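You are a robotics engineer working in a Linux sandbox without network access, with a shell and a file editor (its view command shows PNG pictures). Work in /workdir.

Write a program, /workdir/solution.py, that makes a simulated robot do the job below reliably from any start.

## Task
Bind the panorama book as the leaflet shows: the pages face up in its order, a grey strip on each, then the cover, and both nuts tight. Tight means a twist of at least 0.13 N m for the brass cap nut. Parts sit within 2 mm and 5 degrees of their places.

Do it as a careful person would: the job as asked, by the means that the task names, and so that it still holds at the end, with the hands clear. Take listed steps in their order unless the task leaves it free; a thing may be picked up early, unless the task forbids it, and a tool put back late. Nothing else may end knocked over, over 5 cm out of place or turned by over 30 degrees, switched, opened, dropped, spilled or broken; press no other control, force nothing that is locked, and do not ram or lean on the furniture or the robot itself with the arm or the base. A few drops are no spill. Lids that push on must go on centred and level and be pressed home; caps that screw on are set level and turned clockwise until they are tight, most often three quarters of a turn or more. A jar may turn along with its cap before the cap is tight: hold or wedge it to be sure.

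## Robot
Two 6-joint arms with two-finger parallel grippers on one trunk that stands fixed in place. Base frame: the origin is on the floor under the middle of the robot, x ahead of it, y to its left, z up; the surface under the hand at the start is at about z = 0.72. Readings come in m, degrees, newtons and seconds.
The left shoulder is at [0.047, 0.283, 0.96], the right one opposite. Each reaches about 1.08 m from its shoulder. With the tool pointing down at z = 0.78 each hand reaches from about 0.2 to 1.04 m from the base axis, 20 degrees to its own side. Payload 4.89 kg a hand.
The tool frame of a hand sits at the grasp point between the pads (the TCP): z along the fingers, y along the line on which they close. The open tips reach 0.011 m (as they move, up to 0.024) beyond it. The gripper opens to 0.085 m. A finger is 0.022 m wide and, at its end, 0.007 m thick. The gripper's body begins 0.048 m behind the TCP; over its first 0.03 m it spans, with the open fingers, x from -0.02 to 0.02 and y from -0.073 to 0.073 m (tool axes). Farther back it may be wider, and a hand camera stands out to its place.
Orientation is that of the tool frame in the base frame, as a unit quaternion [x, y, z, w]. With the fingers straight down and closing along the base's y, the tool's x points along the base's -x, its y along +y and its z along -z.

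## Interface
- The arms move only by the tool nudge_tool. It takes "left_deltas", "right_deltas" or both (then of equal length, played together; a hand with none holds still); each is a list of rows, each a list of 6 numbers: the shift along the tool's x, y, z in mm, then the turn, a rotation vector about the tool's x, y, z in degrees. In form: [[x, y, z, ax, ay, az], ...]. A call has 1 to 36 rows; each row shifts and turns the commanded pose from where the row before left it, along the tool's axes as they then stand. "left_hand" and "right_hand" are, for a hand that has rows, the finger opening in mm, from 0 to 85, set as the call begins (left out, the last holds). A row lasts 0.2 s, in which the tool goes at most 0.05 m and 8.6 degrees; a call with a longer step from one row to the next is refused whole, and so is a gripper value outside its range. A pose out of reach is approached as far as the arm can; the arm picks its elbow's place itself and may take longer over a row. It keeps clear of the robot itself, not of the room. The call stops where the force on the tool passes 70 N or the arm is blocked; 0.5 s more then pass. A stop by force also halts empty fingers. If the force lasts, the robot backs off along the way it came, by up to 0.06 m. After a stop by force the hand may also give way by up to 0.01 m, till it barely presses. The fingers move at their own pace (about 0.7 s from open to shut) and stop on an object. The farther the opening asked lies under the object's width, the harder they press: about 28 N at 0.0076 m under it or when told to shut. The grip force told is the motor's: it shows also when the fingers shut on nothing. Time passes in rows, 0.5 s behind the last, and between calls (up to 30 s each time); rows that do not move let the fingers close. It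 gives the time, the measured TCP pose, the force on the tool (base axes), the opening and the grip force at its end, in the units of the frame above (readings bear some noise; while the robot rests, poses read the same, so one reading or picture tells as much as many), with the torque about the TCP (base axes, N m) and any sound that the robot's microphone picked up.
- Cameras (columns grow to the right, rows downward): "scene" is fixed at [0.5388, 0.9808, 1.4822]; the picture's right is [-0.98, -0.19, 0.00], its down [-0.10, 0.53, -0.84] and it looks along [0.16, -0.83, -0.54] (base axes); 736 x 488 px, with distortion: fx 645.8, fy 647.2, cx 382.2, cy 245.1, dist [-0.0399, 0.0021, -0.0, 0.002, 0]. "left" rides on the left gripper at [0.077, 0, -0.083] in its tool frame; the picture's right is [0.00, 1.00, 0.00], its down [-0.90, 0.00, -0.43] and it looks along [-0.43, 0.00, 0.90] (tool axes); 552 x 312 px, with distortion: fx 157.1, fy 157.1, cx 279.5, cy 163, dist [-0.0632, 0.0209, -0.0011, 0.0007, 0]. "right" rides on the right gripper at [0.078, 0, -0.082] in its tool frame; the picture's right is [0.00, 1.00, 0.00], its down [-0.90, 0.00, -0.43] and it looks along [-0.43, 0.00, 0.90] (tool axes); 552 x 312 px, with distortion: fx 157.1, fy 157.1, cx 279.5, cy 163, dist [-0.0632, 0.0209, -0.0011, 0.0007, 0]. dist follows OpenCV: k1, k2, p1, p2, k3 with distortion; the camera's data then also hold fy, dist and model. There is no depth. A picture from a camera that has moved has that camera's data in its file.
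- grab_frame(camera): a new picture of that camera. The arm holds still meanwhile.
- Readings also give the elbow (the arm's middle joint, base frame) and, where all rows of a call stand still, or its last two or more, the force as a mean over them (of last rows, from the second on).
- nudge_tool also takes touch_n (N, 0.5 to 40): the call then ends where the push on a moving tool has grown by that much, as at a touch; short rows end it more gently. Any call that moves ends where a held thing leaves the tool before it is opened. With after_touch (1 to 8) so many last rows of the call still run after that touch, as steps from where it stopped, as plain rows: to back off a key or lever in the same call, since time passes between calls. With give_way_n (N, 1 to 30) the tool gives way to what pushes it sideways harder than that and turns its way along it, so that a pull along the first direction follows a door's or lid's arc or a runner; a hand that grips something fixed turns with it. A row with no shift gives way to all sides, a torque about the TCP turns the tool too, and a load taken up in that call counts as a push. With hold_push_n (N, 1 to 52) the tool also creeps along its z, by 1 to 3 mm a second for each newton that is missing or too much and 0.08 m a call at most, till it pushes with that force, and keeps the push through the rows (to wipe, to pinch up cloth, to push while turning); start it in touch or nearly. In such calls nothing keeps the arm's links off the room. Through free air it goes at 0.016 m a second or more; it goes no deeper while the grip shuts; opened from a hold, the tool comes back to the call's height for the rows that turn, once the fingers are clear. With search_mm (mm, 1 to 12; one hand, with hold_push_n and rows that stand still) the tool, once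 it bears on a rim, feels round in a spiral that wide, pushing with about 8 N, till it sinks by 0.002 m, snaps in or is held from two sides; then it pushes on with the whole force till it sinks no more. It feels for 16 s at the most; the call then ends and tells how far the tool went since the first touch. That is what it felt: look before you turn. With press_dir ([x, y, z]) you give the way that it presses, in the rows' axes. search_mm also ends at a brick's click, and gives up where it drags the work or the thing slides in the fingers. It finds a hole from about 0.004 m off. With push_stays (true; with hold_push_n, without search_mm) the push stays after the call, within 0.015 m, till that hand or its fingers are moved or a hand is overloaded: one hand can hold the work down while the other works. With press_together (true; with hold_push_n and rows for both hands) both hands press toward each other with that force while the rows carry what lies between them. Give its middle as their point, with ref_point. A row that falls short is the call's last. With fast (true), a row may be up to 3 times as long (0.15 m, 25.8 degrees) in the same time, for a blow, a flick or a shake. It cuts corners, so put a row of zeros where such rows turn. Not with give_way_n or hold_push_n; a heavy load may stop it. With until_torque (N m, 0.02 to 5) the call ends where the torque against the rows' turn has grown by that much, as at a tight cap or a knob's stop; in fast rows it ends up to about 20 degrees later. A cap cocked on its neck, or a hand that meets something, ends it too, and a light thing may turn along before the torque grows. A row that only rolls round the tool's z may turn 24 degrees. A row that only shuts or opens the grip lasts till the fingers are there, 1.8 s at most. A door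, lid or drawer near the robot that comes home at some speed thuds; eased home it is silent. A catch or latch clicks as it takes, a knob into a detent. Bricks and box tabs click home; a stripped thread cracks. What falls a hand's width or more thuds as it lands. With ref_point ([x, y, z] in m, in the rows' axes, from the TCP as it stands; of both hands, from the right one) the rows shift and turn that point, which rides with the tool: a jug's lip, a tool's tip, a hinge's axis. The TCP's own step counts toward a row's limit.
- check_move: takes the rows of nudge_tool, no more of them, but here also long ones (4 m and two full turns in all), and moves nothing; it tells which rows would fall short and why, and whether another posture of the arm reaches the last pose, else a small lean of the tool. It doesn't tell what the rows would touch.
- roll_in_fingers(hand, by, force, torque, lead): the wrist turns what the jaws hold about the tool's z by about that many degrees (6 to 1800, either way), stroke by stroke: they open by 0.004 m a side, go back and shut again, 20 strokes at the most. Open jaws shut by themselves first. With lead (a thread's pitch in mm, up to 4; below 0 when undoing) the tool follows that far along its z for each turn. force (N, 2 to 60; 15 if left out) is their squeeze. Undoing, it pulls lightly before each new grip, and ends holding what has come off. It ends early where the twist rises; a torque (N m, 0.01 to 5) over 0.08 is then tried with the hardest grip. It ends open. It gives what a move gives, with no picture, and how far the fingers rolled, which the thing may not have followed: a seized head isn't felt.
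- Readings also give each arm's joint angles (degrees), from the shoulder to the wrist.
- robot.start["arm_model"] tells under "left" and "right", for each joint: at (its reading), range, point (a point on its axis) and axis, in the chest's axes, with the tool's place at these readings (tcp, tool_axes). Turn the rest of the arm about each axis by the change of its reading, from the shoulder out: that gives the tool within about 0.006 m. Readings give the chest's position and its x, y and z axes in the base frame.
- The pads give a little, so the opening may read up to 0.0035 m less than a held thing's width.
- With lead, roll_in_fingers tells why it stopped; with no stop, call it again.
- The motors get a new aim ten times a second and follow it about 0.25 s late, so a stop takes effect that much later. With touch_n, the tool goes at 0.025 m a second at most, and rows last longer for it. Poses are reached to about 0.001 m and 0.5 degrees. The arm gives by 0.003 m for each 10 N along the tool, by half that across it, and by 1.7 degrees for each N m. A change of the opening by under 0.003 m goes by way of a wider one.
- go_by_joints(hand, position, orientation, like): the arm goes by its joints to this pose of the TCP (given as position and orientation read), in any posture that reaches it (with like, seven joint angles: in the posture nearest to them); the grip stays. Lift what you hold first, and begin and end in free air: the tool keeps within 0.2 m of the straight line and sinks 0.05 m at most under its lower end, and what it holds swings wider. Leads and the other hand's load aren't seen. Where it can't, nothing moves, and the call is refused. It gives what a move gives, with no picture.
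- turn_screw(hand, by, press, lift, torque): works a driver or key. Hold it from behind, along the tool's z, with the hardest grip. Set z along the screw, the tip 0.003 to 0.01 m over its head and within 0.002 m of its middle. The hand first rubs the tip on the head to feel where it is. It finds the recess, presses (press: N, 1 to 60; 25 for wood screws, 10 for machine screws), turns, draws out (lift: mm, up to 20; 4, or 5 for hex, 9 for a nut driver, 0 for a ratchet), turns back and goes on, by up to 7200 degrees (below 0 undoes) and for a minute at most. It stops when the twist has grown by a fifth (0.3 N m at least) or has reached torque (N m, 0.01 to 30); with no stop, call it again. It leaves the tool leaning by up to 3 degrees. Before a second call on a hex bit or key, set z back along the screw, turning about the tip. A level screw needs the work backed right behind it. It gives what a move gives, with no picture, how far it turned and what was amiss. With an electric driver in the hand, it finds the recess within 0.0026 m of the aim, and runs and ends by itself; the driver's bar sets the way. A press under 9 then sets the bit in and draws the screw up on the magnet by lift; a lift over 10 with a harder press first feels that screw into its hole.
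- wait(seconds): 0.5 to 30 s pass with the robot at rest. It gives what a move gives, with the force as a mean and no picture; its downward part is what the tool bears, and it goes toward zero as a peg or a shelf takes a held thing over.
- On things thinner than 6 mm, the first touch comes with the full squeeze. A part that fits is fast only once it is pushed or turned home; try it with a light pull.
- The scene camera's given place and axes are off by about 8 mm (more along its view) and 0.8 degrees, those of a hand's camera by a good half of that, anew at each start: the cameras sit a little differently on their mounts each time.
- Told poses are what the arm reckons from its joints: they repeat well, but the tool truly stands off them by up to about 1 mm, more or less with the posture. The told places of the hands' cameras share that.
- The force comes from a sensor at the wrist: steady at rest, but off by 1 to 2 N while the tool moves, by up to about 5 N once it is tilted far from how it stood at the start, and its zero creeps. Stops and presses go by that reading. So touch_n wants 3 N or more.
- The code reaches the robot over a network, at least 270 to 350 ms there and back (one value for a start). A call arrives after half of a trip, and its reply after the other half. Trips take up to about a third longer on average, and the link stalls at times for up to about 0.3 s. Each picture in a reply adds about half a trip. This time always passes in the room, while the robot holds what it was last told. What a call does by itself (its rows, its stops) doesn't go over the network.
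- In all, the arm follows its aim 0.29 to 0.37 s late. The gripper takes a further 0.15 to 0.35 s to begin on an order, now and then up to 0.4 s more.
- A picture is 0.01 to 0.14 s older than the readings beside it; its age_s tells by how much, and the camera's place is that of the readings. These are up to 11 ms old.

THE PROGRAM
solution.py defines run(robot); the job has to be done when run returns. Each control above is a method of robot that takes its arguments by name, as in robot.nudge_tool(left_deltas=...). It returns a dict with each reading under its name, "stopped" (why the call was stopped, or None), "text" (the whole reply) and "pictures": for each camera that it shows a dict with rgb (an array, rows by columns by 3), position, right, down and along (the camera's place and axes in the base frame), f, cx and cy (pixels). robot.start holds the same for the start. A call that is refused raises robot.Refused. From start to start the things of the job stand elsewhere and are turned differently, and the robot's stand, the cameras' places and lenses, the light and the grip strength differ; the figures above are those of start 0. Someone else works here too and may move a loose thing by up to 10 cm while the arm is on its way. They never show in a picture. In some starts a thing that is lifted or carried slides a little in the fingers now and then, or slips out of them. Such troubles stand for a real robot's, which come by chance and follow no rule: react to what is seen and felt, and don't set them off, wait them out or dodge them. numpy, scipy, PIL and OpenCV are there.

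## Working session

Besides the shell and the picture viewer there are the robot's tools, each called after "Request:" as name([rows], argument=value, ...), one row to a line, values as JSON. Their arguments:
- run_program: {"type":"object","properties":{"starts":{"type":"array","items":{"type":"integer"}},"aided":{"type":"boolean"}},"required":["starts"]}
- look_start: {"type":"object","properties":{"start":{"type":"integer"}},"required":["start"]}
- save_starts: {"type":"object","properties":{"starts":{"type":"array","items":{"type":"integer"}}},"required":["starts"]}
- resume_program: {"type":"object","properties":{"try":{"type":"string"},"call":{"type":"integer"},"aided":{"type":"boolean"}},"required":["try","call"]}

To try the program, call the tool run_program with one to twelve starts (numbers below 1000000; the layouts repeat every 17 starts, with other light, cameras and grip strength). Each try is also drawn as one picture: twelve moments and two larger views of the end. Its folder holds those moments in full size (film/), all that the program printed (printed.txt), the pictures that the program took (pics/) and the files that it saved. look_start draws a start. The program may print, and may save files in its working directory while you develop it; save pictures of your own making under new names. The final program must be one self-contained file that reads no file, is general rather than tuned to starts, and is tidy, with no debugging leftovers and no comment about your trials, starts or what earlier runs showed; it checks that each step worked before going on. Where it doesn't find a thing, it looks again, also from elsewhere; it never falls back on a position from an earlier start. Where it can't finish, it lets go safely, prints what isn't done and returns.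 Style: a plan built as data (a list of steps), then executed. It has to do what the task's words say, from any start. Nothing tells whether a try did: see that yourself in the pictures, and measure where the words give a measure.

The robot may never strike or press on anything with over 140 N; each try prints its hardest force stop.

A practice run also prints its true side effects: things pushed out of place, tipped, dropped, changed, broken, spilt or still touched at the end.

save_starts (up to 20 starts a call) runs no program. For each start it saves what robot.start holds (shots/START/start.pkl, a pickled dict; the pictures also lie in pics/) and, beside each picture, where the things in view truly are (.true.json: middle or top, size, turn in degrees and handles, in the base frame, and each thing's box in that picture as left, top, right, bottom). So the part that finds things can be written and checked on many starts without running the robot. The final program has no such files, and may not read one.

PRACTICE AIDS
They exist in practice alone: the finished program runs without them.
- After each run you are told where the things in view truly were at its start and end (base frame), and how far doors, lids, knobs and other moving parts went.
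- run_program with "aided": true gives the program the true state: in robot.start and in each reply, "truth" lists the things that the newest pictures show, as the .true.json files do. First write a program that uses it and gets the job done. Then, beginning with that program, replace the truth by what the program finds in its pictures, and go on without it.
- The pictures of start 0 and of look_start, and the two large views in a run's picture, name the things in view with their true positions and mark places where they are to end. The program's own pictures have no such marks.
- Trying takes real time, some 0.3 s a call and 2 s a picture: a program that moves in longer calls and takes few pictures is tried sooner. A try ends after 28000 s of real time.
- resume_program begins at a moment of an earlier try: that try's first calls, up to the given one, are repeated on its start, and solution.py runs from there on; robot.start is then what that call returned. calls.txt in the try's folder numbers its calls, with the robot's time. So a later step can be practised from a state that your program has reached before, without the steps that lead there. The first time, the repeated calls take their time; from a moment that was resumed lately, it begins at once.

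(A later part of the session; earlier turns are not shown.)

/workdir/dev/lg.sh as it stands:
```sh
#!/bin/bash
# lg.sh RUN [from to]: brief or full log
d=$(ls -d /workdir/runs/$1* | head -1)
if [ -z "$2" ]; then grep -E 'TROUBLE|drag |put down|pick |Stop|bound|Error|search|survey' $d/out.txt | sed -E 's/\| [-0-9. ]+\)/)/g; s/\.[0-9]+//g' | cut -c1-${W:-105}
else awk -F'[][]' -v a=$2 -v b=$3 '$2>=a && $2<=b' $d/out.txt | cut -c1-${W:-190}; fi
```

Request:
run_program(starts=[73,71,74,68,61,62,65,67,76,70,64,66], aided=true)

```text
start 73: the program ran to its end; ended at 1357 s after 593 calls; force stops 0; side effects: none; picture: runs/036_start73/film.png
truly, at the start (base frame, m): red album page middle [0.915, 0.092, 0.74], turned 109.0 degrees; spacer strip middle [1.007, -0.069, 0.722], turned 80.0 degrees; yellow album page middle [0.805, -0.435, 0.74], turned -90.0 degrees; spacer strip middle [0.663, -0.222, 0.722], turned 89.0 degrees; green album page middle [0.703, -0.057, 0.74], turned -61.0 degrees; spacer strip middle [0.645, -0.148, 0.726], turned -122.0 degrees; blue album page middle [0.95, -0.356, 0.735], turned -127.0 degrees; spacer strip middle [0.769, -0.252, 0.736], turned 15.0 degrees; purple album page middle [0.805, 0.035, 0.74], turned -90.0 degrees; spacer strip middle [0.797, -0.159, 0.735], turned 90.0 degrees; front album cover middle [0.717, -0.435, 0.739], turned -90.0 degrees; brass cap nut middle [0.866, -0.072, 0.726], turned -148.0 degrees; brass cap nut middle [0.939, -0.27, 0.726], turned 51.0 degrees; cover rest middle [0.805, -0.435, 0.728], turned -90.0 degrees; strip rest middle [0.748, -0.2, 0.728], turned 0.0 degrees; page rest middle [0.805, 0.035, 0.728], turned -90.0 degrees
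truly, at the end (base frame, m): red album page middle [0.89, -0.2, 0.744], turned -90.0 degrees; yellow album page middle [0.89, -0.2, 0.749], turned -90.0 degrees; green album page middle [0.89, -0.199, 0.755], turned -90.0 degrees; blue album page middle [0.89, -0.2, 0.76], turned -90.0 degrees; purple album page middle [0.89, -0.199, 0.766], turned -89.0 degrees; spacer strip middle [0.91, -0.199, 0.766], turned -90.0 degrees; front album cover middle [0.89, -0.199, 0.77], turned -90.0 degrees; brass cap nut middle [0.91, -0.155, 0.778], turned 111.0 degrees; brass cap nut middle [0.91, -0.245, 0.778], turned -62.0 degrees; pen ring middle [0.72, 0.6, 0.728], turned -78.0 degrees; green clip cup middle [0.72, 0.495, 0.741], turned -90.0 degrees; red clip cup middle [0.72, 0.41, 0.741], turned -90.0 degrees; orange felt pen middle [0.85, 0.474, 0.795], turned -90.0 degrees
n row 3 (right hand): the torque grew by the amount asked; the commanded pose is now the measured one
[592] == step withdraw
[593] The book is bound.
 real 2255 cpu 188

start 71: the program ran to its end; ended at 1297 s after 595 calls; force stops 0; side effects: none; picture: runs/036_start71/film.png
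truly, at the start (base frame, m): red album page middle [0.866, 0.179, 0.74], turned 56.0 degrees; spacer strip middle [0.656, 0.003, 0.735], turned -100.0 degrees; yellow album page middle [0.714, -0.049, 0.736], turned -118.0 degrees; spacer strip middle [0.7, 0.122, 0.731], turned 171.0 degrees; green album page middle [0.662, 0.146, 0.74], turned -89.0 degrees; spacer strip middle [0.6, -0.04, 0.722], turned 89.0 degrees; blue album page middle [0.917, -0.083, 0.723], turned -91.0 degrees; spacer strip middle [0.605, 0.142, 0.722], turned 84.0 degrees; purple album page middle [0.745, 0.274, 0.738], turned -85.0 degrees; spacer strip middle [0.628, -0.165, 0.731], turned -117.0 degrees; front album cover middle [0.827, -0.331, 0.734], turned -96.0 degrees; brass cap nut middle [0.816, -0.101, 0.726], turned 12.0 degrees; brass cap nut middle [0.899, 0.04, 0.726], turned -138.0 degrees; page rest middle [0.755, 0.235, 0.728], turned -90.0 degrees; strip rest middle [0.698, 0.0, 0.728], turned 0.0 degrees; cover rest middle [0.755, -0.235, 0.728], turned -90.0 degrees
truly, at the end (base frame, m): red album page middle [0.839, 0.0, 0.744], turned -90.0 degrees; spacer strip middle [0.86, 0.0, 0.766], turned -90.0 degrees; yellow album page middle [0.839, 0.0, 0.749], turned -90.0 degrees; spacer strip middle [0.86, 0.0, 0.756], turned -90.0 degrees; green album page middle [0.839, 0.0, 0.755], turned -90.0 degrees; spacer strip middle [0.86, -0.001, 0.75], turned 90.0 degrees; blue album page middle [0.84, 0.0, 0.76], turned -90.0 degrees; spacer strip middle [0.859, 0.0, 0.745], turned -90.0 degrees; purple album page middle [0.84, -0.001, 0.766], turned -90.0 degrees; spacer strip middle [0.859, 0.0, 0.761], turned 90.0 degrees; front album cover middle [0.84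, 0.0, 0.77], turned -90.0 degrees; brass cap nut middle [0.86, 0.044, 0.778], turned 161.0 degrees; brass cap nut middle [0.86, -0.046, 0.778], turned 34.0 degrees; yellow felt pen middle [0.8, 0.626, 0.795], turned -90.0 degrees; red felt pen middle [0.85, 0.626, 0.795], turned -90.0 degrees; blue felt pen middle [0.85, 0.674, 0.795], turned -90.0 degrees
n row 3 (right hand): the torque grew by the amount asked; the commanded pose is now the measured one
[594] == step withdraw
[595] The book is bound.
 real 2360 cpu 109

start 74: the program ran to its end; ended at 1618 s after 703 calls; force stops 0; side effects: none; picture: runs/036_start74/film.png
truly, at the start (base frame, m): red album page middle [0.867, 0.28, 0.734], turned -92.0 degrees; spacer strip middle [0.66, 0.144, 0.738], turned -140.0 degrees; yellow album page middle [0.733, -0.282, 0.74], turned -91.0 degrees; spacer strip middle [0.867, 0.111, 0.726], turned -14.0 degrees; green album page middle [0.693, 0.272, 0.735], turned 180.0 degrees; spacer strip middle [0.621, -0.1, 0.722], turned 91.0 degrees; blue album page middle [0.809, -0.332, 0.739], turned -90.0 degrees; spacer strip middle [0.781, -0.056, 0.728], turned 91.0 degrees; purple album page middle [0.66, 0.029, 0.739], turned 176.0 degrees; spacer strip middle [0.705, -0.147, 0.739], turned 1.0 degrees; front album cover middle [0.623, -0.264, 0.739], turned -65.0 degrees; brass cap nut middle [0.933, 0.053, 0.726], turned -52.0 degrees; brass cap nut middle [0.902, -0.003, 0.726], turned 28.0 degrees; cover rest middle [0.733, -0.282, 0.728], turned -91.0 degrees; page rest middle [0.737, 0.199, 0.728], turned -85.0 degrees; strip rest middle [0.704, -0.053, 0.728], turned 1.0 degrees
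truly, at the end (base frame, m): red album page middle [0.839, -0.051, 0.744], turned -90.0 degrees; yellow album page middle [0.839, -0.05, 0.749], turned -90.0 degrees; green album page middle [0.84, -0.05, 0.755], turned -90.0 degrees; blue album page middle [0.84, -0.05, 0.76], turned -90.0 degrees; purple album page middle [0.84, -0.05, 0.766], turned -90.0 degrees; front album cover middle [0.84, -0.05, 0.77], turned -90.0 degrees; brass cap nut middle [0.86, -0.096, 0.778], turned 120.0 degrees; brass cap nut middle [0.86, -0.006, 0.778], turned -154.0 degrees; yellow felt pen middle [0.8, 0.576, 0.795], turned -90.0 degrees; red felt pen middle [0.85, 0.576, 0.795], turned -90.0 degrees; pen block middle [0.85, 0.6, 0.738], turned -90.0 degrees
n row 4 (right hand): the torque grew by the amount asked; the commanded pose is now the measured one
[702] == step withdraw
[703] The book is bound.
 real 2622 cpu 201

start 68: the program ran to its end; ended at 2812 s after 840 calls; force stops 1, the hardest at 70 N; side effects: none; picture: runs/036_start68/film.png
truly, at the start (base frame, m): red album page middle [0.666, -0.019, 0.74], turned 8.0 degrees; spacer strip middle [0.666, 0.055, 0.728], turned -18.0 degrees; yellow album page middle [0.768, -0.318, 0.74], turned -91.0 degrees; spacer strip middle [0.94, 0.146, 0.729], turned -92.0 degrees; green album page middle [0.912, 0.135, 0.734], turned 49.0 degrees; spacer strip middle [0.679, -0.068, 0.739], turned -1.0 degrees; blue album page middle [0.903, -0.306, 0.733], turned 75.0 degrees; spacer strip middle [0.589, 0.082, 0.722], turned 78.0 degrees; purple album page middle [0.724, 0.275, 0.732], turned -174.0 degrees; spacer strip middle [0.733, -0.116, 0.739], turned -124.0 degrees;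 front album cover middle [0.665, -0.355, 0.737], turned 79.0 degrees; brass cap nut middle [0.92, -0.115, 0.726], turned -41.0 degrees; brass cap nut middle [0.898, -0.004, 0.726], turned 76.0 degrees; page rest middle [0.755, 0.185, 0.728], turned -90.0 degrees; cover rest middle [0.768, -0.318, 0.728], turned -91.0 degrees; red clip cup middle [0.67, 0.56, 0.741], turned -90.0 degrees
truly, at the end (base frame, m): red album page middle [0.84, -0.05, 0.744], turned -90.0 degrees; spacer strip middle [0.86, -0.05, 0.766], turned 90.0 degrees; yellow album page middle [0.84, -0.05, 0.749], turned -90.0 degrees; green album page middle [0.84, -0.05, 0.755], turned -90.0 degrees; blue album page middle [0.84, -0.05, 0.76], turned -90.0 degrees; purple album page middle [0.84, -0.05, 0.766], turned -90.0 degrees; front album cover middle [0.839, -0.05, 0.77], turned -90.0 degrees; brass cap nut middle [0.86, -0.005, 0.778], turned -126.0 degrees; brass cap nut middle [0.86, -0.095, 0.778], turned -116.0 degrees
n row 3 (right hand): the torque grew by the amount asked; the commanded pose is now the measured one
[839] == step withdraw
[840] The book is bound.
 real 6111 cpu 180

start 61: the program ran to its end; ended at 1342 s after 595 calls; force stops 0; side effects: none; picture: runs/036_start61/film.png
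truly, at the start (base frame, m): red album page middle [0.94, 0.088, 0.723], turned 78.0 degrees; spacer strip middle [0.802, 0.194, 0.739], turned 46.0 degrees; yellow album page middle [0.942, -0.256, 0.723], turned -76.0 degrees; spacer strip middle [0.685, -0.114, 0.735], turned 26.0 degrees; green album page middle [0.651, 0.031, 0.739], turned 133.0 degrees; spacer strip middle [0.698, -0.05, 0.739], turned 0.0 degrees; blue album page middle [0.797, -0.278, 0.738], turned 34.0 degrees; spacer strip middle [0.652, -0.099, 0.738], turned -162.0 degrees; purple album page middle [0.668, 0.223, 0.737], turned -137.0 degrees; spacer strip middle [0.752, -0.237, 0.741], turned -48.0 degrees; front album cover middle [0.647, -0.297, 0.739], turned 90.0 degrees; brass cap nut middle [0.801, -0.147, 0.726], turned -162.0 degrees; brass cap nut middle [0.942, -0.083, 0.726], turned 110.0 degrees; page rest middle [0.726, 0.202, 0.728], turned -93.0 degrees; cover rest middle [0.757, -0.302, 0.728], turned -91.0 degrees; strip rest middle [0.698, -0.05, 0.728], turned 0.0 degrees
truly, at the end (base frame, m): red album page middle [0.839, -0.05, 0.744], turned -90.0 degrees; yellow album page middle [0.839, -0.051, 0.749], turned -90.0 degrees; green album page middle [0.839, -0.05, 0.755], turned -90.0 degrees; blue album page middle [0.84, -0.05, 0.76], turned -90.0 degrees; purple album page middle [0.839, -0.05, 0.766], turned -90.0 degrees; front album cover middle [0.84, -0.05, 0.77], turned -90.0 degrees; brass cap nut middle [0.86, -0.005, 0.778], turned 57.0 degrees; brass cap nut middle [0.86, -0.095, 0.778], turned -93.0 degrees
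n row 6 (right hand): the torque grew by the amount asked; the commanded pose is now the measured one
[594] == step withdraw
[595] The book is bound.
 real 2295 cpu 114

start 62: the program ran to its end; ended at 1473 s after 633 calls; force stops 0; side effects: none; picture: runs/036_start62/film.png
truly, at the start (base frame, m): red album page middle [0.944, 0.204, 0.725], turned -1.0 degrees; spacer strip middle [0.624, 0.128, 0.739], turned 71.0 degrees; yellow album page middle [0.779, -0.26, 0.739], turned -128.0 degrees; spacer strip middle [0.935, 0.134, 0.722], turned -122.0 degrees; green album page middle [0.728, -0.023, 0.739], turned 95.0 degrees; spacer strip middle [0.677, -0.174, 0.722], turned -5.0 degrees; blue album page middle [0.941, -0.25, 0.723], turned -72.0 degrees; spacer strip middle [0.962, 0.043, 0.722], turned 91.0 degrees; purple album page middle [0.765, 0.217, 0.74], turned -100.0 degrees; spacer strip middle [0.704, -0.081, 0.739], turned -1.0 degrees; front album cover middle [0.628, -0.379, 0.739], turned 98.0 degrees; brass cap nut middle [0.803, 0.062, 0.726], turned 170.0 degrees; brass cap nut middle [0.805, -0.179, 0.726], turned 121.0 degrees; cover rest middle [0.729, -0.307, 0.728], turned -85.0 degrees; page rest middle [0.734, 0.203, 0.728], turned -81.0 degrees; strip rest middle [0.692, -0.051, 0.728], turned -5.0 degrees
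truly, at the end (base frame, m): red album page middle [0.84, -0.05, 0.744], turned -90.0 degrees; yellow album page middle [0.84, -0.05, 0.749], turned -89.0 degrees; green album page middle [0.84, -0.05, 0.755], turned -90.0 degrees; blue album page middle [0.839, -0.05, 0.76], turned -89.0 degrees; purple album page middle [0.84, -0.05, 0.766], turned -90.0 degrees; front album cover middle [0.84, -0.051, 0.77], turned -90.0 degrees; brass cap nut middle [0.86, -0.005, 0.778], turned -106.0 degrees; brass cap nut middle [0.86, -0.095, 0.778], turned 16.0 degrees
unt asked; the commanded pose is now the measured one
[632] == step withdraw
[633] TROUBLE the right arm stopped: fell short
[633] The book is bound.
 real 2343 cpu 206

start 65: the program ran to its end; ended at 1207 s after 570 calls; force stops 0; side effects: none; picture: runs/036_start65/film.png
truly, at the start (base frame, m): red album page middle [0.736, 0.235, 0.734], turned 176.0 degrees; spacer strip middle [0.549, 0.218, 0.722], turned 90.0 degrees; yellow album page middle [0.716, -0.261, 0.74], turned -90.0 degrees; spacer strip middle [0.674, 0.278, 0.736], turned -162.0 degrees; green album page middle [0.696, 0.043, 0.739], turned 71.0 degrees; spacer strip middle [0.695, -0.126, 0.727], turned 169.0 degrees; blue album page middle [0.882, -0.259, 0.732], turned 113.0 degrees; spacer strip middle [0.628, 0.19, 0.738], turned -144.0 degrees; purple album page middle [0.873, 0.169, 0.723], turned 85.0 degrees; spacer strip middle [0.6, -0.129, 0.728], turned 57.0 degrees; front album cover middle [0.628, -0.261, 0.739], turned -90.0 degrees; brass cap nut middle [0.851, 0.033, 0.726], turned 172.0 degrees; brass cap nut middle [0.83, -0.13, 0.726], turned -20.0 degrees; cover rest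 middle [0.716, -0.261, 0.728], turned -90.0 degrees; page rest middle [0.705, 0.235, 0.728], turned -90.0 degrees; strip rest middle [0.648, 0.0, 0.728], turned 0.0 degrees
truly, at the end (base frame, m): red album page middle [0.79, -0.001, 0.744], turned -90.0 degrees; spacer strip middle [0.81, -0.001, 0.745], turned 90.0 degrees; yellow album page middle [0.789, -0.001, 0.749], turned -90.0 degrees; spacer strip middle [0.81, 0.0, 0.761], turned -90.0 degrees; green album page middle [0.79, -0.001, 0.755], turned -90.0 degrees; spacer strip middle [0.81, 0.0, 0.766], turned -90.0 degrees; blue album page middle [0.79, -0.001, 0.76], turned -90.0 degrees; spacer strip middle [0.81, -0.001, 0.75], turned 90.0 degrees; purple album page middle [0.79, 0.0, 0.766], turned -90.0 degrees; spacer strip middle [0.81, 0.0, 0.756], turned 90.0 degrees; front album cover middle [0.79, 0.0, 0.77], turned -90.0 degrees; brass cap nut middle [0.81, -0.046, 0.778], turned 35.0 degrees; brass cap nut middle [0.81, 0.044, 0.778], turned 93.0 degrees; red felt pen middle [0.8, 0.626, 0.795], turned -90.0 degrees; pen block middle [0.8, 0.65, 0.738], turned -90.0 degrees; green felt pen middle [0.85, 0.626, 0.795], turned -90.0 degrees
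n row 4 (right hand): the torque grew by the amount asked; the commanded pose is now the measured one
[569] == step withdraw
[570] The book is bound.
 real 2162 cpu 95

start 67: the program ran to its end; ended at 1455 s after 639 calls; force stops 0; side effects: none; picture: runs/036_start67/film.png
truly, at the start (base frame, m): red album page middle [0.901, 0.32, 0.74], turned 49.0 degrees; spacer strip middle [0.606, 0.157, 0.722], turned -92.0 degrees; yellow album page middle [0.677, -0.159, 0.741], turned 92.0 degrees; spacer strip middle [0.951, 0.055, 0.722], turned -117.0 degrees; green album page middle [0.75, 0.286, 0.737], turned 62.0 degrees; spacer strip middle [0.698, 0.0, 0.739], turned 0.0 degrees; blue album page middle [0.886, -0.322, 0.731], turned -160.0 degrees; spacer strip middle [0.67, -0.167, 0.738], turned -121.0 degrees; purple album page middle [0.719, 0.071, 0.74], turned -160.0 degrees; spacer strip middle [0.848, -0.155, 0.736], turned 105.0 degrees; front album cover middle [0.93, -0.156, 0.722], turned 86.0 degrees; brass cap nut middle [0.966, -0.003, 0.726], turned 115.0 degrees; brass cap nut middle [0.936, -0.248, 0.726], turned -42.0 degrees; strip rest middle [0.698, 0.0, 0.728], turned 0.0 degrees; cover rest middle [0.755, -0.235, 0.728], turned -90.0 degrees; page rest middle [0.792, 0.296, 0.728], turned -106.0 degrees
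truly, at the end (base frame, m): red album page middle [0.84, -0.001, 0.744], turned -90.0 degrees; spacer strip middle [0.86, 0.0, 0.745], turned 90.0 degrees; yellow album page middle [0.84, 0.001, 0.749], turned -90.0 degrees; spacer strip middle [0.859, 0.0, 0.761], turned -90.0 degrees; green album page middle [0.839, 0.0, 0.755], turned -90.0 degrees; spacer strip middle [0.86, 0.0, 0.766], turned -90.0 degrees; blue album page middle [0.839, 0.0, 0.76], turned -90.0 degrees; spacer strip middle [0.86, 0.0, 0.756], turned 90.0 degrees; purple album page middle [0.84, 0.001, 0.766], turned -90.0 degrees; spacer strip middle [0.86, 0.001, 0.75], turned -90.0 degrees; front album cover middle [0.84, 0.001, 0.77], turned -90.0 degrees; brass cap nut middle [0.86, -0.045, 0.778], turned 8.0 degrees; brass cap nut middle [0.86, 0.045, 0.778], turned 66.0 degrees; red felt pen middle [0.85, 0.626, 0.795], turned -90.0 degrees; blue felt pen middle [0.85, 0.674, 0.795], turned -90.0 degrees
n row 3 (right hand): the torque grew by the amount asked; the commanded pose is now the measured one
[638] == step withdraw
[639] The book is bound.
 real 2462 cpu 153

start 76: the program ran to its end; ended at 1190 s after 533 calls; force stops 0; side effects: none; picture: runs/036_start76/film.png
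truly, at the start (base frame, m): red album page middle [0.707, 0.144, 0.742], turned -7.0 degrees; spacer strip middle [0.817, 0.264, 0.737], turned -120.0 degrees; yellow album page middle [0.777, -0.334, 0.74], turned -81.0 degrees; spacer strip middle [0.682, 0.016, 0.736], turned -8.0 degrees; green album page middle [0.911, 0.148, 0.723], turned -90.0 degrees; spacer strip middle [0.667, 0.149, 0.735], turned 167.0 degrees; blue album page middle [0.863, -0.263, 0.74], turned 116.0 degrees; spacer strip middle [0.711, -0.096, 0.739], turned 3.0 degrees; purple album page middle [0.698, -0.07, 0.742], turned -32.0 degrees; spacer strip middle [0.913, -0.06, 0.722], turned -99.0 degrees; front album cover middle [0.681, -0.298, 0.739], turned 93.0 degrees; brass cap nut middle [0.992, -0.072, 0.726], turned 90.0 degrees; brass cap nut middle [0.985, 0.002, 0.726], turned 15.0 degrees; page rest middle [0.751, 0.193, 0.728], turned -88.0 degrees; strip rest middle [0.708, -0.049, 0.728], turned 3.0 degrees; cover rest middle [0.777, -0.334, 0.728], turned -81.0 degrees
truly, at the end (base frame, m): red album page middle [0.84, -0.05, 0.744], turned -90.0 degrees; yellow album page middle [0.84, -0.05, 0.749], turned -90.0 degrees; green album page middle [0.84, -0.05, 0.755], turned -90.0 degrees; blue album page middle [0.84, -0.05, 0.76], turned -91.0 degrees; purple album page middle [0.839, -0.05, 0.766], turned -90.0 degrees; front album cover middle [0.84, -0.049, 0.77], turned -90.0 degrees; brass cap nut middle [0.86, -0.005, 0.778], turned 37.0 degrees; brass cap nut middle [0.86, -0.095, 0.778], turned 31.0 degrees
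n row 5 (right hand): the torque grew by the amount asked; the commanded pose is now the measured one
[532] == step withdraw
[533] The book is bound.
 real 2010 cpu 119

start 70: the program ran to its end; ended at 1362 s after 548 calls; force stops 0; side effects: none; picture: runs/036_start70/film.png
truly, at the start (base frame, m): red album page middle [0.877, 0.312, 0.74], turned 2.0 degrees; spacer strip middle [0.694, 0.055, 0.739], turned -3.0 degrees; yellow album page middle [0.677, -0.109, 0.742], turned -23.0 degrees; spacer strip middle [0.691, 0.008, 0.739], turned -3.0 degrees; green album page middle [0.661, 0.27, 0.74], turned -96.0 degrees; spacer strip middle [0.907, 0.163, 0.722], turned 94.0 degrees; blue album page middle [0.884, -0.307, 0.74], turned 76.0 degrees; spacer strip middle [0.685, -0.084, 0.739], turned -8.0 degrees; purple album page middle [0.748, 0.261, 0.74], turned -96.0 degrees; spacer strip middle [0.917, -0.016, 0.722], turned 76.0 degrees; front album cover middle [0.697, -0.283, 0.735], turned 176.0 degrees; brass cap nut middle [0.861, 0.132, 0.726], turned -73.0 degrees; brass cap nut middle [0.935, 0.108, 0.726], turned 54.0 degrees; strip rest middle [0.688, -0.039, 0.728], turned -3.0 degrees; cover rest middle [0.771, -0.287, 0.728], turned -108.0 degrees; page rest middle [0.748, 0.261, 0.728], turned -96.0 degrees
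truly, at the end (base frame, m): red album page middle [0.839, 0.0, 0.744], turned -90.0 degrees; spacer strip middle [0.86, -0.001, 0.745], turned -89.0 degrees; yellow album page middle [0.84, 0.0, 0.749], turned -89.0 degrees; spacer strip middle [0.859, -0.001, 0.75], turned -90.0 degrees; green album page middle [0.839, 0.0, 0.755], turned -90.0 degrees; spacer strip middle [0.859, 0.0, 0.756], turned -90.0 degrees; blue album page middle [0.839, 0.0, 0.76], turned -90.0 degrees; spacer strip middle [0.86, 0.0, 0.761], turned 90.0 degrees; purple album page middle [0.84, 0.0, 0.766], turned -90.0 degrees; spacer strip middle [0.86, 0.0, 0.766], turned 90.0 degrees; front album cover middle [0.84, 0.0, 0.77], turned -90.0 degrees; brass cap nut middle [0.86, 0.045, 0.778], turned 157.0 degrees; brass cap nut middle [0.86, -0.045, 0.778], turned 14.0 degrees; yellow felt pen middle [0.8, 0.626, 0.795], turned -90.0 degrees; orange felt pen middle [0.8, 0.674, 0.795], turned -90.0 degrees; red felt pen middle [0.85, 0.626, 0.795], turned -90.0 degrees
n row 3 (right hand): the torque grew by the amount asked; the commanded pose is now the measured one
[547] == step withdraw
[548] The book is bound.
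 real 2289 cpu 149

start 64: the program ran to its end; ended at 1628 s after 673 calls; force stops 0; side effects: none; picture: runs/036_start64/film.png
truly, at the start (base frame, m): red album page middle [0.68, -0.016, 0.742], turned 60.0 degrees; spacer strip middle [0.64, 0.024, 0.737], turned 167.0 degrees; yellow album page middle [0.697, -0.165, 0.74], turned -169.0 degrees; spacer strip middle [0.631, -0.062, 0.738], turned 33.0 degrees; green album page middle [0.872, 0.093, 0.737], turned -18.0 degrees; spacer strip middle [0.92, 0.004, 0.728], turned 106.0 degrees; blue album page middle [0.871, -0.244, 0.732], turned -95.0 degrees; spacer strip middle [0.679, -0.12, 0.739], turned 3.0 degrees; purple album page middle [0.698, 0.214, 0.737], turned -149.0 degrees; spacer strip middle [0.718, -0.445, 0.73], turned -137.0 degrees; front album cover middle [0.656, -0.319, 0.737], turned 21.0 degrees; brass cap nut middle [0.995, 0.124, 0.726], turned 89.0 degrees; brass cap nut middle [0.941, -0.113, 0.726], turned 12.0 degrees; cover rest middle [0.748, -0.339, 0.728], turned -72.0 degrees; page rest middle [0.755, 0.185, 0.728], turned -90.0 degrees; strip rest middle [0.678, -0.073, 0.728], turned 2.0 degrees
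truly, at the end (base frame, m): red album page middle [0.839, -0.049, 0.744], turned -90.0 degrees; yellow album page middle [0.84, -0.05, 0.749], turned -90.0 degrees; green album page middle [0.84, -0.049, 0.755], turned -91.0 degrees; blue album page middle [0.84, -0.049, 0.76], turned -90.0 degrees; purple album page middle [0.84, -0.049, 0.766], turned -90.0 degrees; front album cover middle [0.84, -0.049, 0.77], turned -90.0 degrees; brass cap nut middle [0.86, -0.095, 0.778], turned 106.0 degrees; brass cap nut middle [0.86, -0.005, 0.778], turned 50.0 degrees
 row 11 (right hand): the torque grew by the amount asked; the commanded pose is now the measured one
[672] == step withdraw
[673] The book is bound.
 real 2972 cpu 117

start 66: the program ran to its end; ended at 847 s after 381 calls; force stops 0; side effects: none; picture: runs/036_start66/film.png
truly, at the start (base frame, m): red album page middle [0.698, -0.014, 0.74], turned -158.0 degrees; spacer strip middle [0.678, 0.084, 0.722], turned 173.0 degrees; yellow album page middle [0.741, -0.294, 0.74], turned -93.0 degrees; spacer strip middle [0.924, -0.032, 0.723], turned 99.0 degrees; green album page middle [0.934, 0.063, 0.723], turned -103.0 degrees; spacer strip middle [0.844, 0.175, 0.737], turned -95.0 degrees; blue album page middle [0.866, -0.252, 0.739], turned 59.0 degrees; spacer strip middle [0.697, -0.093, 0.739], turned -3.0 degrees; purple album page middle [0.649, 0.196, 0.74], turned 90.0 degrees; spacer strip middle [0.679, -0.153, 0.739], turned -13.0 degrees; front album cover middle [0.653, -0.29, 0.739], turned -93.0 degrees; brass cap nut middle [0.953, -0.221, 0.726], turned 81.0 degrees; brass cap nut middle [0.887, 0.082, 0.726], turned 25.0 degrees; cover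 rest middle [0.741, -0.294, 0.728], turned -93.0 degrees; strip rest middle [0.7, -0.046, 0.728], turned -3.0 degrees; page rest middle [0.75, 0.211, 0.728], turned -89.0 degrees
truly, at the end (base frame, m): red album page middle [0.885, -0.06, 0.739], turned -52.0 degrees; spacer strip middle [0.678, 0.084, 0.722], turned 173.0 degrees; yellow album page middle [0.886, -0.06, 0.745], turned -52.0 degrees; spacer strip middle [0.954, -0.128, 0.738], turned 150.0 degrees; green album page middle [0.887, -0.06, 0.75], turned -52.0 degrees; spacer strip middle [0.902, -0.048, 0.749], turned 128.0 degrees; blue album page middle [0.848, -0.051, 0.764], turned -86.0 degrees; spacer strip middle [0.901, -0.047, 0.743], turned 128.0 degrees; purple album page middle [0.649, 0.196, 0.74], turned 90.0 degrees; front album cover middle [0.653, -0.29, 0.739], turned -93.0 degrees; brass cap nut middle [0.953, -0.221, 0.726], turned 81.0 degrees; brass cap nut middle [0.887, 0.082, 0.726], turned 25.0 degrees; red clip cup middle [0.67, 0.56, 0.741], turned -90.0 degrees; green clip cup middle [0.67, 0.645, 0.741], turned -90.0 degrees; pen ring middle [0.67, 0.75, 0.728], turned -78.0 degrees; yellow felt pen middle [0.8, 0.576, 0.795], turned -90.0 degrees
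rip part. Not done: thread blue; thread strip; thread purple; thread strip; thread cover; screw 0; screw 1; tighten 1; tighten 0; tighten 1; withdraw
 real 1250 cpu 118
```

```bash
cd /workdir/dev; for s in 73 71 74 68 61 62 65 67 76 70 64 66; do echo == $s; grep "TROUBLE" ../runs/036_start$s/out.txt | cut -c1-130; done
```

```text
== 73
[75] TROUBLE the right arm stopped: stopped in row 8 (right hand): the held thing left the tool; the commanded pose is now the mea
== 71
== 74
[212] TROUBLE the left arm stopped: fell short
== 68
[370] TROUBLE the left arm stopped: fell short
[373] TROUBLE the left arm stopped: stopped in row 4 (right hand): the force on the tool passed its limit at 70 N (the readings ar
[375] TROUBLE the left arm stopped: fell short
[513] TROUBLE the right arm stopped: stopped in row 13 (right hand): the held thing left the tool; the commanded pose is now the m
[646] TROUBLE the right arm stopped: stopped in row 13 (right hand): the held thing left the tool; the commanded pose is now the m
== 61
[74] TROUBLE the fingers missed the red part
[86] TROUBLE the fingers missed the red part
[163] TROUBLE the right arm stopped: stopped in row 11 (right hand): the held thing left the tool; the commanded pose is now the m
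== 62
[152] TROUBLE the left arm stopped: stopped in row 6 (left hand): the held thing left the tool; the commanded pose is now the meas
[296] TROUBLE the right arm stopped: stopped in row 19 (right hand): the held thing left the tool; the commanded pose is now the m
[404] TROUBLE the right arm stopped: stopped in row 11 (right hand): the held thing left the tool; the commanded pose is now the m
[418] TROUBLE the right arm stopped: stopped in row 16 (right hand): the held thing left the tool; the commanded pose is now the m
[633] TROUBLE the right arm stopped: fell short
== 65
[413] TROUBLE the nut has slid in the fingers
== 67
[92] TROUBLE the left arm stopped: stopped in row 23 (left hand): the held thing left the tool; the commanded pose is now the meas
[191] TROUBLE the left arm stopped: stopped in row 6 (left hand): the held thing left the tool; the commanded pose is now the meas
[329] TROUBLE the left arm stopped: stopped in row 10 (left hand): the held thing left the tool; the commanded pose is now the mea
[400] TROUBLE the right arm stopped: stopped in row 4 (right hand): the held thing left the tool; the commanded pose is now the me
== 76
== 70
[231] TROUBLE the right arm stopped: stopped in row 6 (right hand): the held thing left the tool; the commanded pose is now the me
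== 64
[365] TROUBLE the strip part does not lie on the posts
== 66
[249] TROUBLE the blue part does not lie on the posts
[320] TROUBLE the blue part does not lie on the posts
[335] TROUBLE the fingers came down on something
[353] TROUBLE the fingers came down on something
[367] TROUBLE the fingers came down on something
[379] TROUBLE the fingers missed the strip part
```

```bash
cd /workdir/dev; ./lg.sh 036_start66 120 381 | grep -v "held\|home" | cut -c1-200
```

```text
[121]   down False [[-0.4, 0.1, -7.9], [-0.3, 0.1, -7.9]] [ 0.3 -0.4  0. ]
[122]   seated False 34.1 (-0.8 -1.0 -32.8 | -0.5 -0.2 0.1) [-0.2 -0.3 -0.5]
[128]   seat [0.6 0.  0.7] 0.91
[128] == step thread strip
[128]   moves [('str', -93, 'r', 'g', -0.4), ('str', -93, 'l', 'g', -0.0), ('str', 57, 'l', 'g', 0.1), ('str', 57, 'r', 'g', 0.1)]
[133] inspect r strip [697. -94. 738.] -> [([697.4, -93.9, 738.8], 0, 0.81)]
[133]   moves [('str', -93, 'r', 'g', -1.4), ('str', -93, 'l', 'g', -0.0), ('str', 82, 'l', 'g', 5.7), ('str', 82, 'r', 'g', 5.9)]
[133] pick strip right (697.4 -93.9 737.0 | 0.0 0.0 176.9) 0.81 cost 0.0 w 16/26 False (-0.0 0.0 22.8 | 0.0 -0.0 0.0)
[135]   last look (-0.5 -0.0 0.0 | 0.0 0.0 0.0) 1.00 0.83
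[138]   no touch (-0.6 -0.6 0.3 | -0.0 0.0 -0.2) growth 0.5
[139]   grip 16.0 15.3 (-0.6 -0.6 0.3 | -0.0 0.0 -0.2) [ 0.1 -0.4  0.4]
[152]   down False [[0.1, 0.5, -7.4], [0.2, 0.5, -7.4]] [ 0.2 -0.4  0.3]
[153]   seated False 28.8 (-1.3 -0.6 -28.8 | -0.1 -0.1 0.1) [-0.1 -0.3  0.1]
[159]   seat [0.2 0.1 0.8] 0.73
[159] == step thread green
[159]   moves [('gre', 62, 'l', 'g', 4.6), ('gre', 62, 'r', 'g', 5.1)]
[164] inspect l green [934.  62. 723.] -> [([934.1, 62.4, 722.8], 0, 0.93)]
[164]   moves [('gre', 62, 'l', 'g', 3.6), ('gre', 62, 'r', 'g', 5.1)]
[164] pick green left (934.1 62.4 720.0 | -0.0 -0.0 -102.7) 0.93 cost 5.6 w 38/48 True (15.0 -10.9 25.3 | 5.0 -0.0 -0.0)
[166]   last look (0.3 -0.2 0.0 | 0.0 0.0 -0.1) 0.93 0.94
[168]   touch (-0.2 -0.4 1.3 | 0.3 -0.1 -0.1) growth 1.4
[169]   press (-0.1 -0.3 1.4 | 0.3 -0.1 -0.1) [ 0.1 -0.5  4.8] short 0.1
[170]   grip 38.0 13.8 (-0.5 -0.3 0.3 | 0.1 -0.1 -0.1) [-2.6  0.7  3.9]
[182]   down False [[-1.2, -0.1, -7.8], [-0.6, -0.1, -8.1]] [ 0.  -0.4 -0.5]
[183]   seated False 30.3 (0.5 -0.9 -30.4 | -0.0 0.0 0.0) [ 0.2 -0.1  0. ]
[189]   seat [0.9 0.5 0.7] 0.91
[189] == step thread strip
[189]   moves [('str', 174, 'l', 'g', -0.1), ('str', 174, 'r', 'g', 1.9), ('str', -32, 'r', 'g', 2.2), ('str', -32, 'l', 'g', 2.5)]
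[193] inspect l strip [844. 174. 738.] -> [([843.8, 175.1, 736.9], 6, 0.91)]
[193]   moves [('str', 175, 'l', 'g', -1.1), ('str', 175, 'r', 'g', 1.9), ('str', -32, 'r', 'g', 2.2), ('str', -32, 'l', 'g', 2.5)]
[193] pick strip left (843.9 174.9 735.2 | -5.6 4.0 85.2) 0.91 cost 0.2 w 16/26 False (1.9 -0.0 23.6 | -0.0 -8.0 0.0)
[195]   last look (-0.3 -0.4 0.0 | 0.0 -0.0 -0.1) 1.00 0.88
[198]   no touch (0.1 0.6 0.6 | 0.1 -0.2 -0.1) growth 0.5
[199]   grip 16.0 14.9 (0.1 0.6 0.6 | 0.1 -0.2 -0.1) [ 0.1 -0.5  0.1]
[211]   down False [[-0.4, -0.1, -7.8], [-0.1, -0.1, -8.4]] [-0.4 -0.2 -0.3]
[212]   seated False 22.3 (-0.6 -0.1 -21.2 | -0.2 0.3 0.2) [-0.1 -0.3  2.1]
[218]   seat [1.6 0.7 1.7] 0.83
[218] == step thread blue
[218]   moves [('blu', -253, 'r', 'g', 0.5), ('blu', -253, 'l', 'g', 13.9), ('blu', -253, 'l', 'd', 14.1)]
[223] inspect r blue [ 867. -253.  739.] -> [([866.6, -252.6, 739.0], 25, 0.91)]
[223]   moves [('blu', -252, 'r', 'g', -1.5), ('blu', -252, 'l', 'g', 14.4)]
[223] pick blue right (865.5 -252.2 736.5 | 20.2 16.5 57.5) 0.91 cost 0.7 w 56/66 True (-17.5 -0.0 19.3 | 0.0 -8.0 0.0)
[225]   last look (0.2 0.4 0.0 | -0.0 0.0 0.0) 1.00 0.89
[228]   no touch (-0.8 0.8 0.8 | 0.2 0.1 -0.1) growth 2.4
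[229]   grip 56.0 13.7 (-0.8 0.9 0.6 | 0.2 0.1 -0.1) [-0.4  0.8 -0.4]
[237]   down False [[0.0, -0.3, -7.8], [-0.1, -0.3, -8.3]] [ 0.5 -0.3  0.1]
[238]   seated False 22.0 (0.5 -0.4 -21.9 | 0.0 0.2 -0.1) [ 0.2 -0.3  0.7]
[244]   seat [ 2.1  5.3 18.3] 0.94
[249]   seat [ 2.   5.3 17.9] 0.96
[249]    wedged? red 0.51 0.53 0.12 [900. -45. 743.]
[249]    wedged? red 0.32 0.21 0.27 [893. -75. 743.]
[249]    wedged? yellow 0.51 0.54 0.17 [897. -44. 748.]
[249]    wedged? green 0.51 0.45 0.17 [897. -46. 754.]
[249] TROUBLE the blue part does not lie on the posts
[250]   seat [ 2.   5.3 17.9] 0.96
[250]   moves []
[283]    wedged? red 0.40 0.22 0.07 [901. -43. 743.]
[283]    wedged? yellow 0.44 0.25 0.13 [897. -44. 748.]
[283] survey [('pur', 649, 196, 0.9), ('cov', 654, -290, 1.2), ('blu', 842, -54, 1.0), ('str', 679, 83, 0.6), ('str', 942, -130, 0.4), ('str', 880, -50, 0.6), ('nut', 884, 82, 1.0), ('nut', 
[283]   moves [('blu', -54, 'r', 'g', 2.4), ('blu', -54, 'l', 'g', 2.5)]
[288]    wedged? red 0.49 0.49 0.20 [897. -44. 743.]
[288]    wedged? red 0.32 0.24 0.32 [889. -78. 743.]
[288]    wedged? yellow 0.50 0.45 0.17 [895. -40. 748.]
[288]    wedged? yellow 0.30 0.24 0.33 [883. -64. 748.]
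[288]    wedged? green 0.50 0.33 0.22 [893. -40. 754.]
[288] inspect r blue [842. -54. 762.] -> [([842.1, -54.2, 762.1], 19, 0.94)]
[288]   moves [('blu', -54, 'r', 'g', 1.4), ('blu', -54, 'l', 'g', 2.5)]
[288] pick blue right (842.6 -53.5 759.5 | 20.7 4.0 -91.0) 0.94 cost 3.5 w 38/44 True (-1.7 -9.0 27.0 | 0.0 -16.0 0.0)
[290]   last look (-0.1 -0.2 0.0 | -0.0 -0.0 -0.0) 0.89 0.93
[293]   no touch (0.4 -1.0 1.4 | 0.1 0.1 -0.3) growth 0.8
[294]   grip 38.0 13.8 (0.4 -0.9 1.0 | 0.0 0.2 0.2) [ 0.5 -1.2  0.7]
[308]   down False [[0.3, -0.8, -8.4], [0.1, -0.8, -8.1]] [ 0.7 -0.7 -0.1]
[309]   seated False 24.7 (-0.2 -0.5 -23.6 | -0.3 -0.2 -0.1) [-0.8 -0.9  1.7]
[315]   seat [ 5.2  3.1 19.3] 0.94
[320]   seat [ 5.3  3.2 19.5] 0.96
[320]    wedged? red 0.53 0.53 0.12 [900. -44. 743.]
[320]    wedged? red 0.34 0.23 0.27 [893. -76. 743.]
[320]    wedged? yellow 0.50 0.55 0.17 [898. -44. 748.]
[320]    wedged? yellow 0.37 0.22 0.30 [890. -73. 748.]
[320]    wedged? green 0.50 0.45 0.17 [897. -45. 754.]
[320] TROUBLE the blue part does not lie on the posts
[321]   seat [ 5.3  3.2 19.5] 0.96
[321]   moves [('str', -44, 'l', 'g', 16.2)]
[326]    wedged? red 0.34 0.36 0.28 [892. -76. 743.]
[326]    wedged? yellow 0.55 0.62 0.18 [896. -42. 748.]
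[326]    wedged? yellow 0.35 0.37 0.47 [872. -50. 748.]
[326]    wedged? yellow 0.13 0.34 0.28 [890. -74. 748.]
[326]    wedged? green 0.55 0.41 0.22 [895. -40. 754.]
[326]    wedged? green 0.35 0.27 0.47 [871. -45. 754.]
[326]    wedged? green 0.13 0.26 0.27 [890. -71. 754.]
[326] inspect l strip [898. -44. 748.] -> [([896.2, -42.1, 748.4], 0, 0.62)]
[326]   moves [('str', -42, 'l', 'g', 11.6)]
[326] pick strip left (896.2 -42.1 746.6 | 0.0 0.0 121.6) 0.62 cost 12.6 w 16/19 True (-11.0 -3.9 23.8 | 9.7 31.9 2.8)
[328]   last look (0.1 0.2 0.0 | 0.0 0.0 1.5) 1.00 0.67
[332]   touch (1.6 0.6 -5.0 | -0.4 0.1 0.1) growth 0.1
[333]   press (1.5 0.4 -4.7 | -0.5 0.1 0.3) [-1.8  0.9  4.2] short 4.8
[335]   press (1.9 1.0 -4.4 | -0.3 -0.0 0.3) [-2.1 -1.1  4.4] short 4.4
[335] TROUBLE the fingers came down on something
[336]   moves [('str', -42, 'l', 'g', 18.6)]
[340]    wedged? red 0.35 0.29 0.32 [888. -71. 743.]
[340]    wedged? yellow 0.54 0.60 0.17 [897. -44. 748.]
[340]    wedged? yellow 0.36 0.36 0.43 [874. -52. 748.]
[340]    wedged? green 0.53 0.41 0.22 [896. -41. 754.]
[340]    wedged? green 0.36 0.27 0.43 [874. -50. 754.]
[340] inspect l strip [896. -42. 748.] -> [([896.8, -43.5, 748.4], 0, 0.6)]
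[340]   moves [('str', -43, 'l', 'g', 17.3)]
[340] pick strip left (896.8 -43.5 746.6 | 0.0 0.0 121.9) 0.60 cost 12.3 w 16/19 True (-3.9 -2.2 26.5 | 4.9 24.0 1.0)
[342]   last look (1.4 0.5 0.0 | 0.0 0.0 1.1) 1.00 0.61
[350]   touch (0.7 0.4 -5.3 | -0.2 -0.2 0.1) growth 0.1
[351]   press (0.5 0.3 -5.0 | -0.2 -0.2 0.1) [-1.3  1.2  4.7] short 5.2
[353]   press (1.3 0.9 -4.7 | -0.4 0.4 0.1) [-1.6 -1.7  4.2] short 4.7
[353] TROUBLE the fingers came down on something
[354]   moves [('str', -43, 'l', 'g', 24.3)]
[358]    wedged? red 0.32 0.32 0.32 [888. -69. 743.]
[358]    wedged? yellow 0.52 0.60 0.18 [899. -44. 748.]
[358]    wedged? yellow 0.37 0.35 0.43 [876. -54. 748.]
[358]    wedged? green 0.52 0.42 0.22 [897. -41. 754.]
[358]    wedged? green 0.37 0.29 0.42 [876. -52. 754.]
[358] inspect l strip [897. -44. 748.] -> [([898.8, -44.1, 748.4], 0, 0.6)]
[358]   moves [('str', -44, 'l', 'g', 20.0)]
[358] pick strip left (898.8 -44.1 746.6 | 0.0 0.0 124.5) 0.60 cost 13.0 w 16/19 True (5.7 -4.2 25.4 | 9.9 23.9 2.1)
[360]   last look (-0.8 0.6 0.0 | 0.0 0.0 3.2) 1.00 0.72
[364]   touch (0.7 0.5 -5.5 | -0.3 -0.3 0.8) growth 0.1
[365]   press (0.7 0.5 -5.3 | -0.3 -0.3 0.8) [-1.3  1.4  4.3] short 5.4
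[367]   press (1.3 0.8 -5.0 | -0.7 -0.0 0.7) [-2.1 -0.9  4.2] short 5.0
[367] TROUBLE the fingers came down on something
[368]   moves [('str', -44, 'l', 'g', 27.0)]
[372]    wedged? red 0.32 0.29 0.32 [889. -70. 743.]
[372]    wedged? yellow 0.36 0.32 0.32 [889. -69. 748.]
[372]    wedged? green 0.47 0.38 0.22 [898. -43. 754.]
[372]    wedged? green 0.35 0.24 0.43 [873. -47. 754.]
[372] inspect l strip [899. -44. 748.] -> [([898.1, -43.3, 754.4], 0, 0.38)]
[372]   moves [('str', -43, 'l', 'g', 11.0)]
[372] pick strip left (898.1 -43.3 752.7 | 0.0 0.0 131.9) 0.38 cost 6.0 w 16/26 False (-21.9 -3.6 22.4 | 9.7 31.9 2.8)
[374]   last look (-1.2 -0.3 0.0 | 0.0 0.0 -2.5) 1.00 0.65
[377]   no touch (-0.2 -0.3 0.8 | 0.5 -0.0 0.0) growth 0.5
[378]   grip 10.5 0.1 (-0.3 -0.2 0.7 | 0.5 -0.0 0.0) [-1.1 -0.5 -1.4]
[379] TROUBLE the fingers missed the strip part
[381] Stopped: the fingers missed the strip part. Not done: thread blue; thread strip; thread purple; thread strip; thread cover; screw 0; screw 1; tighten 1; tighten 0; tighten 1; withdraw
```

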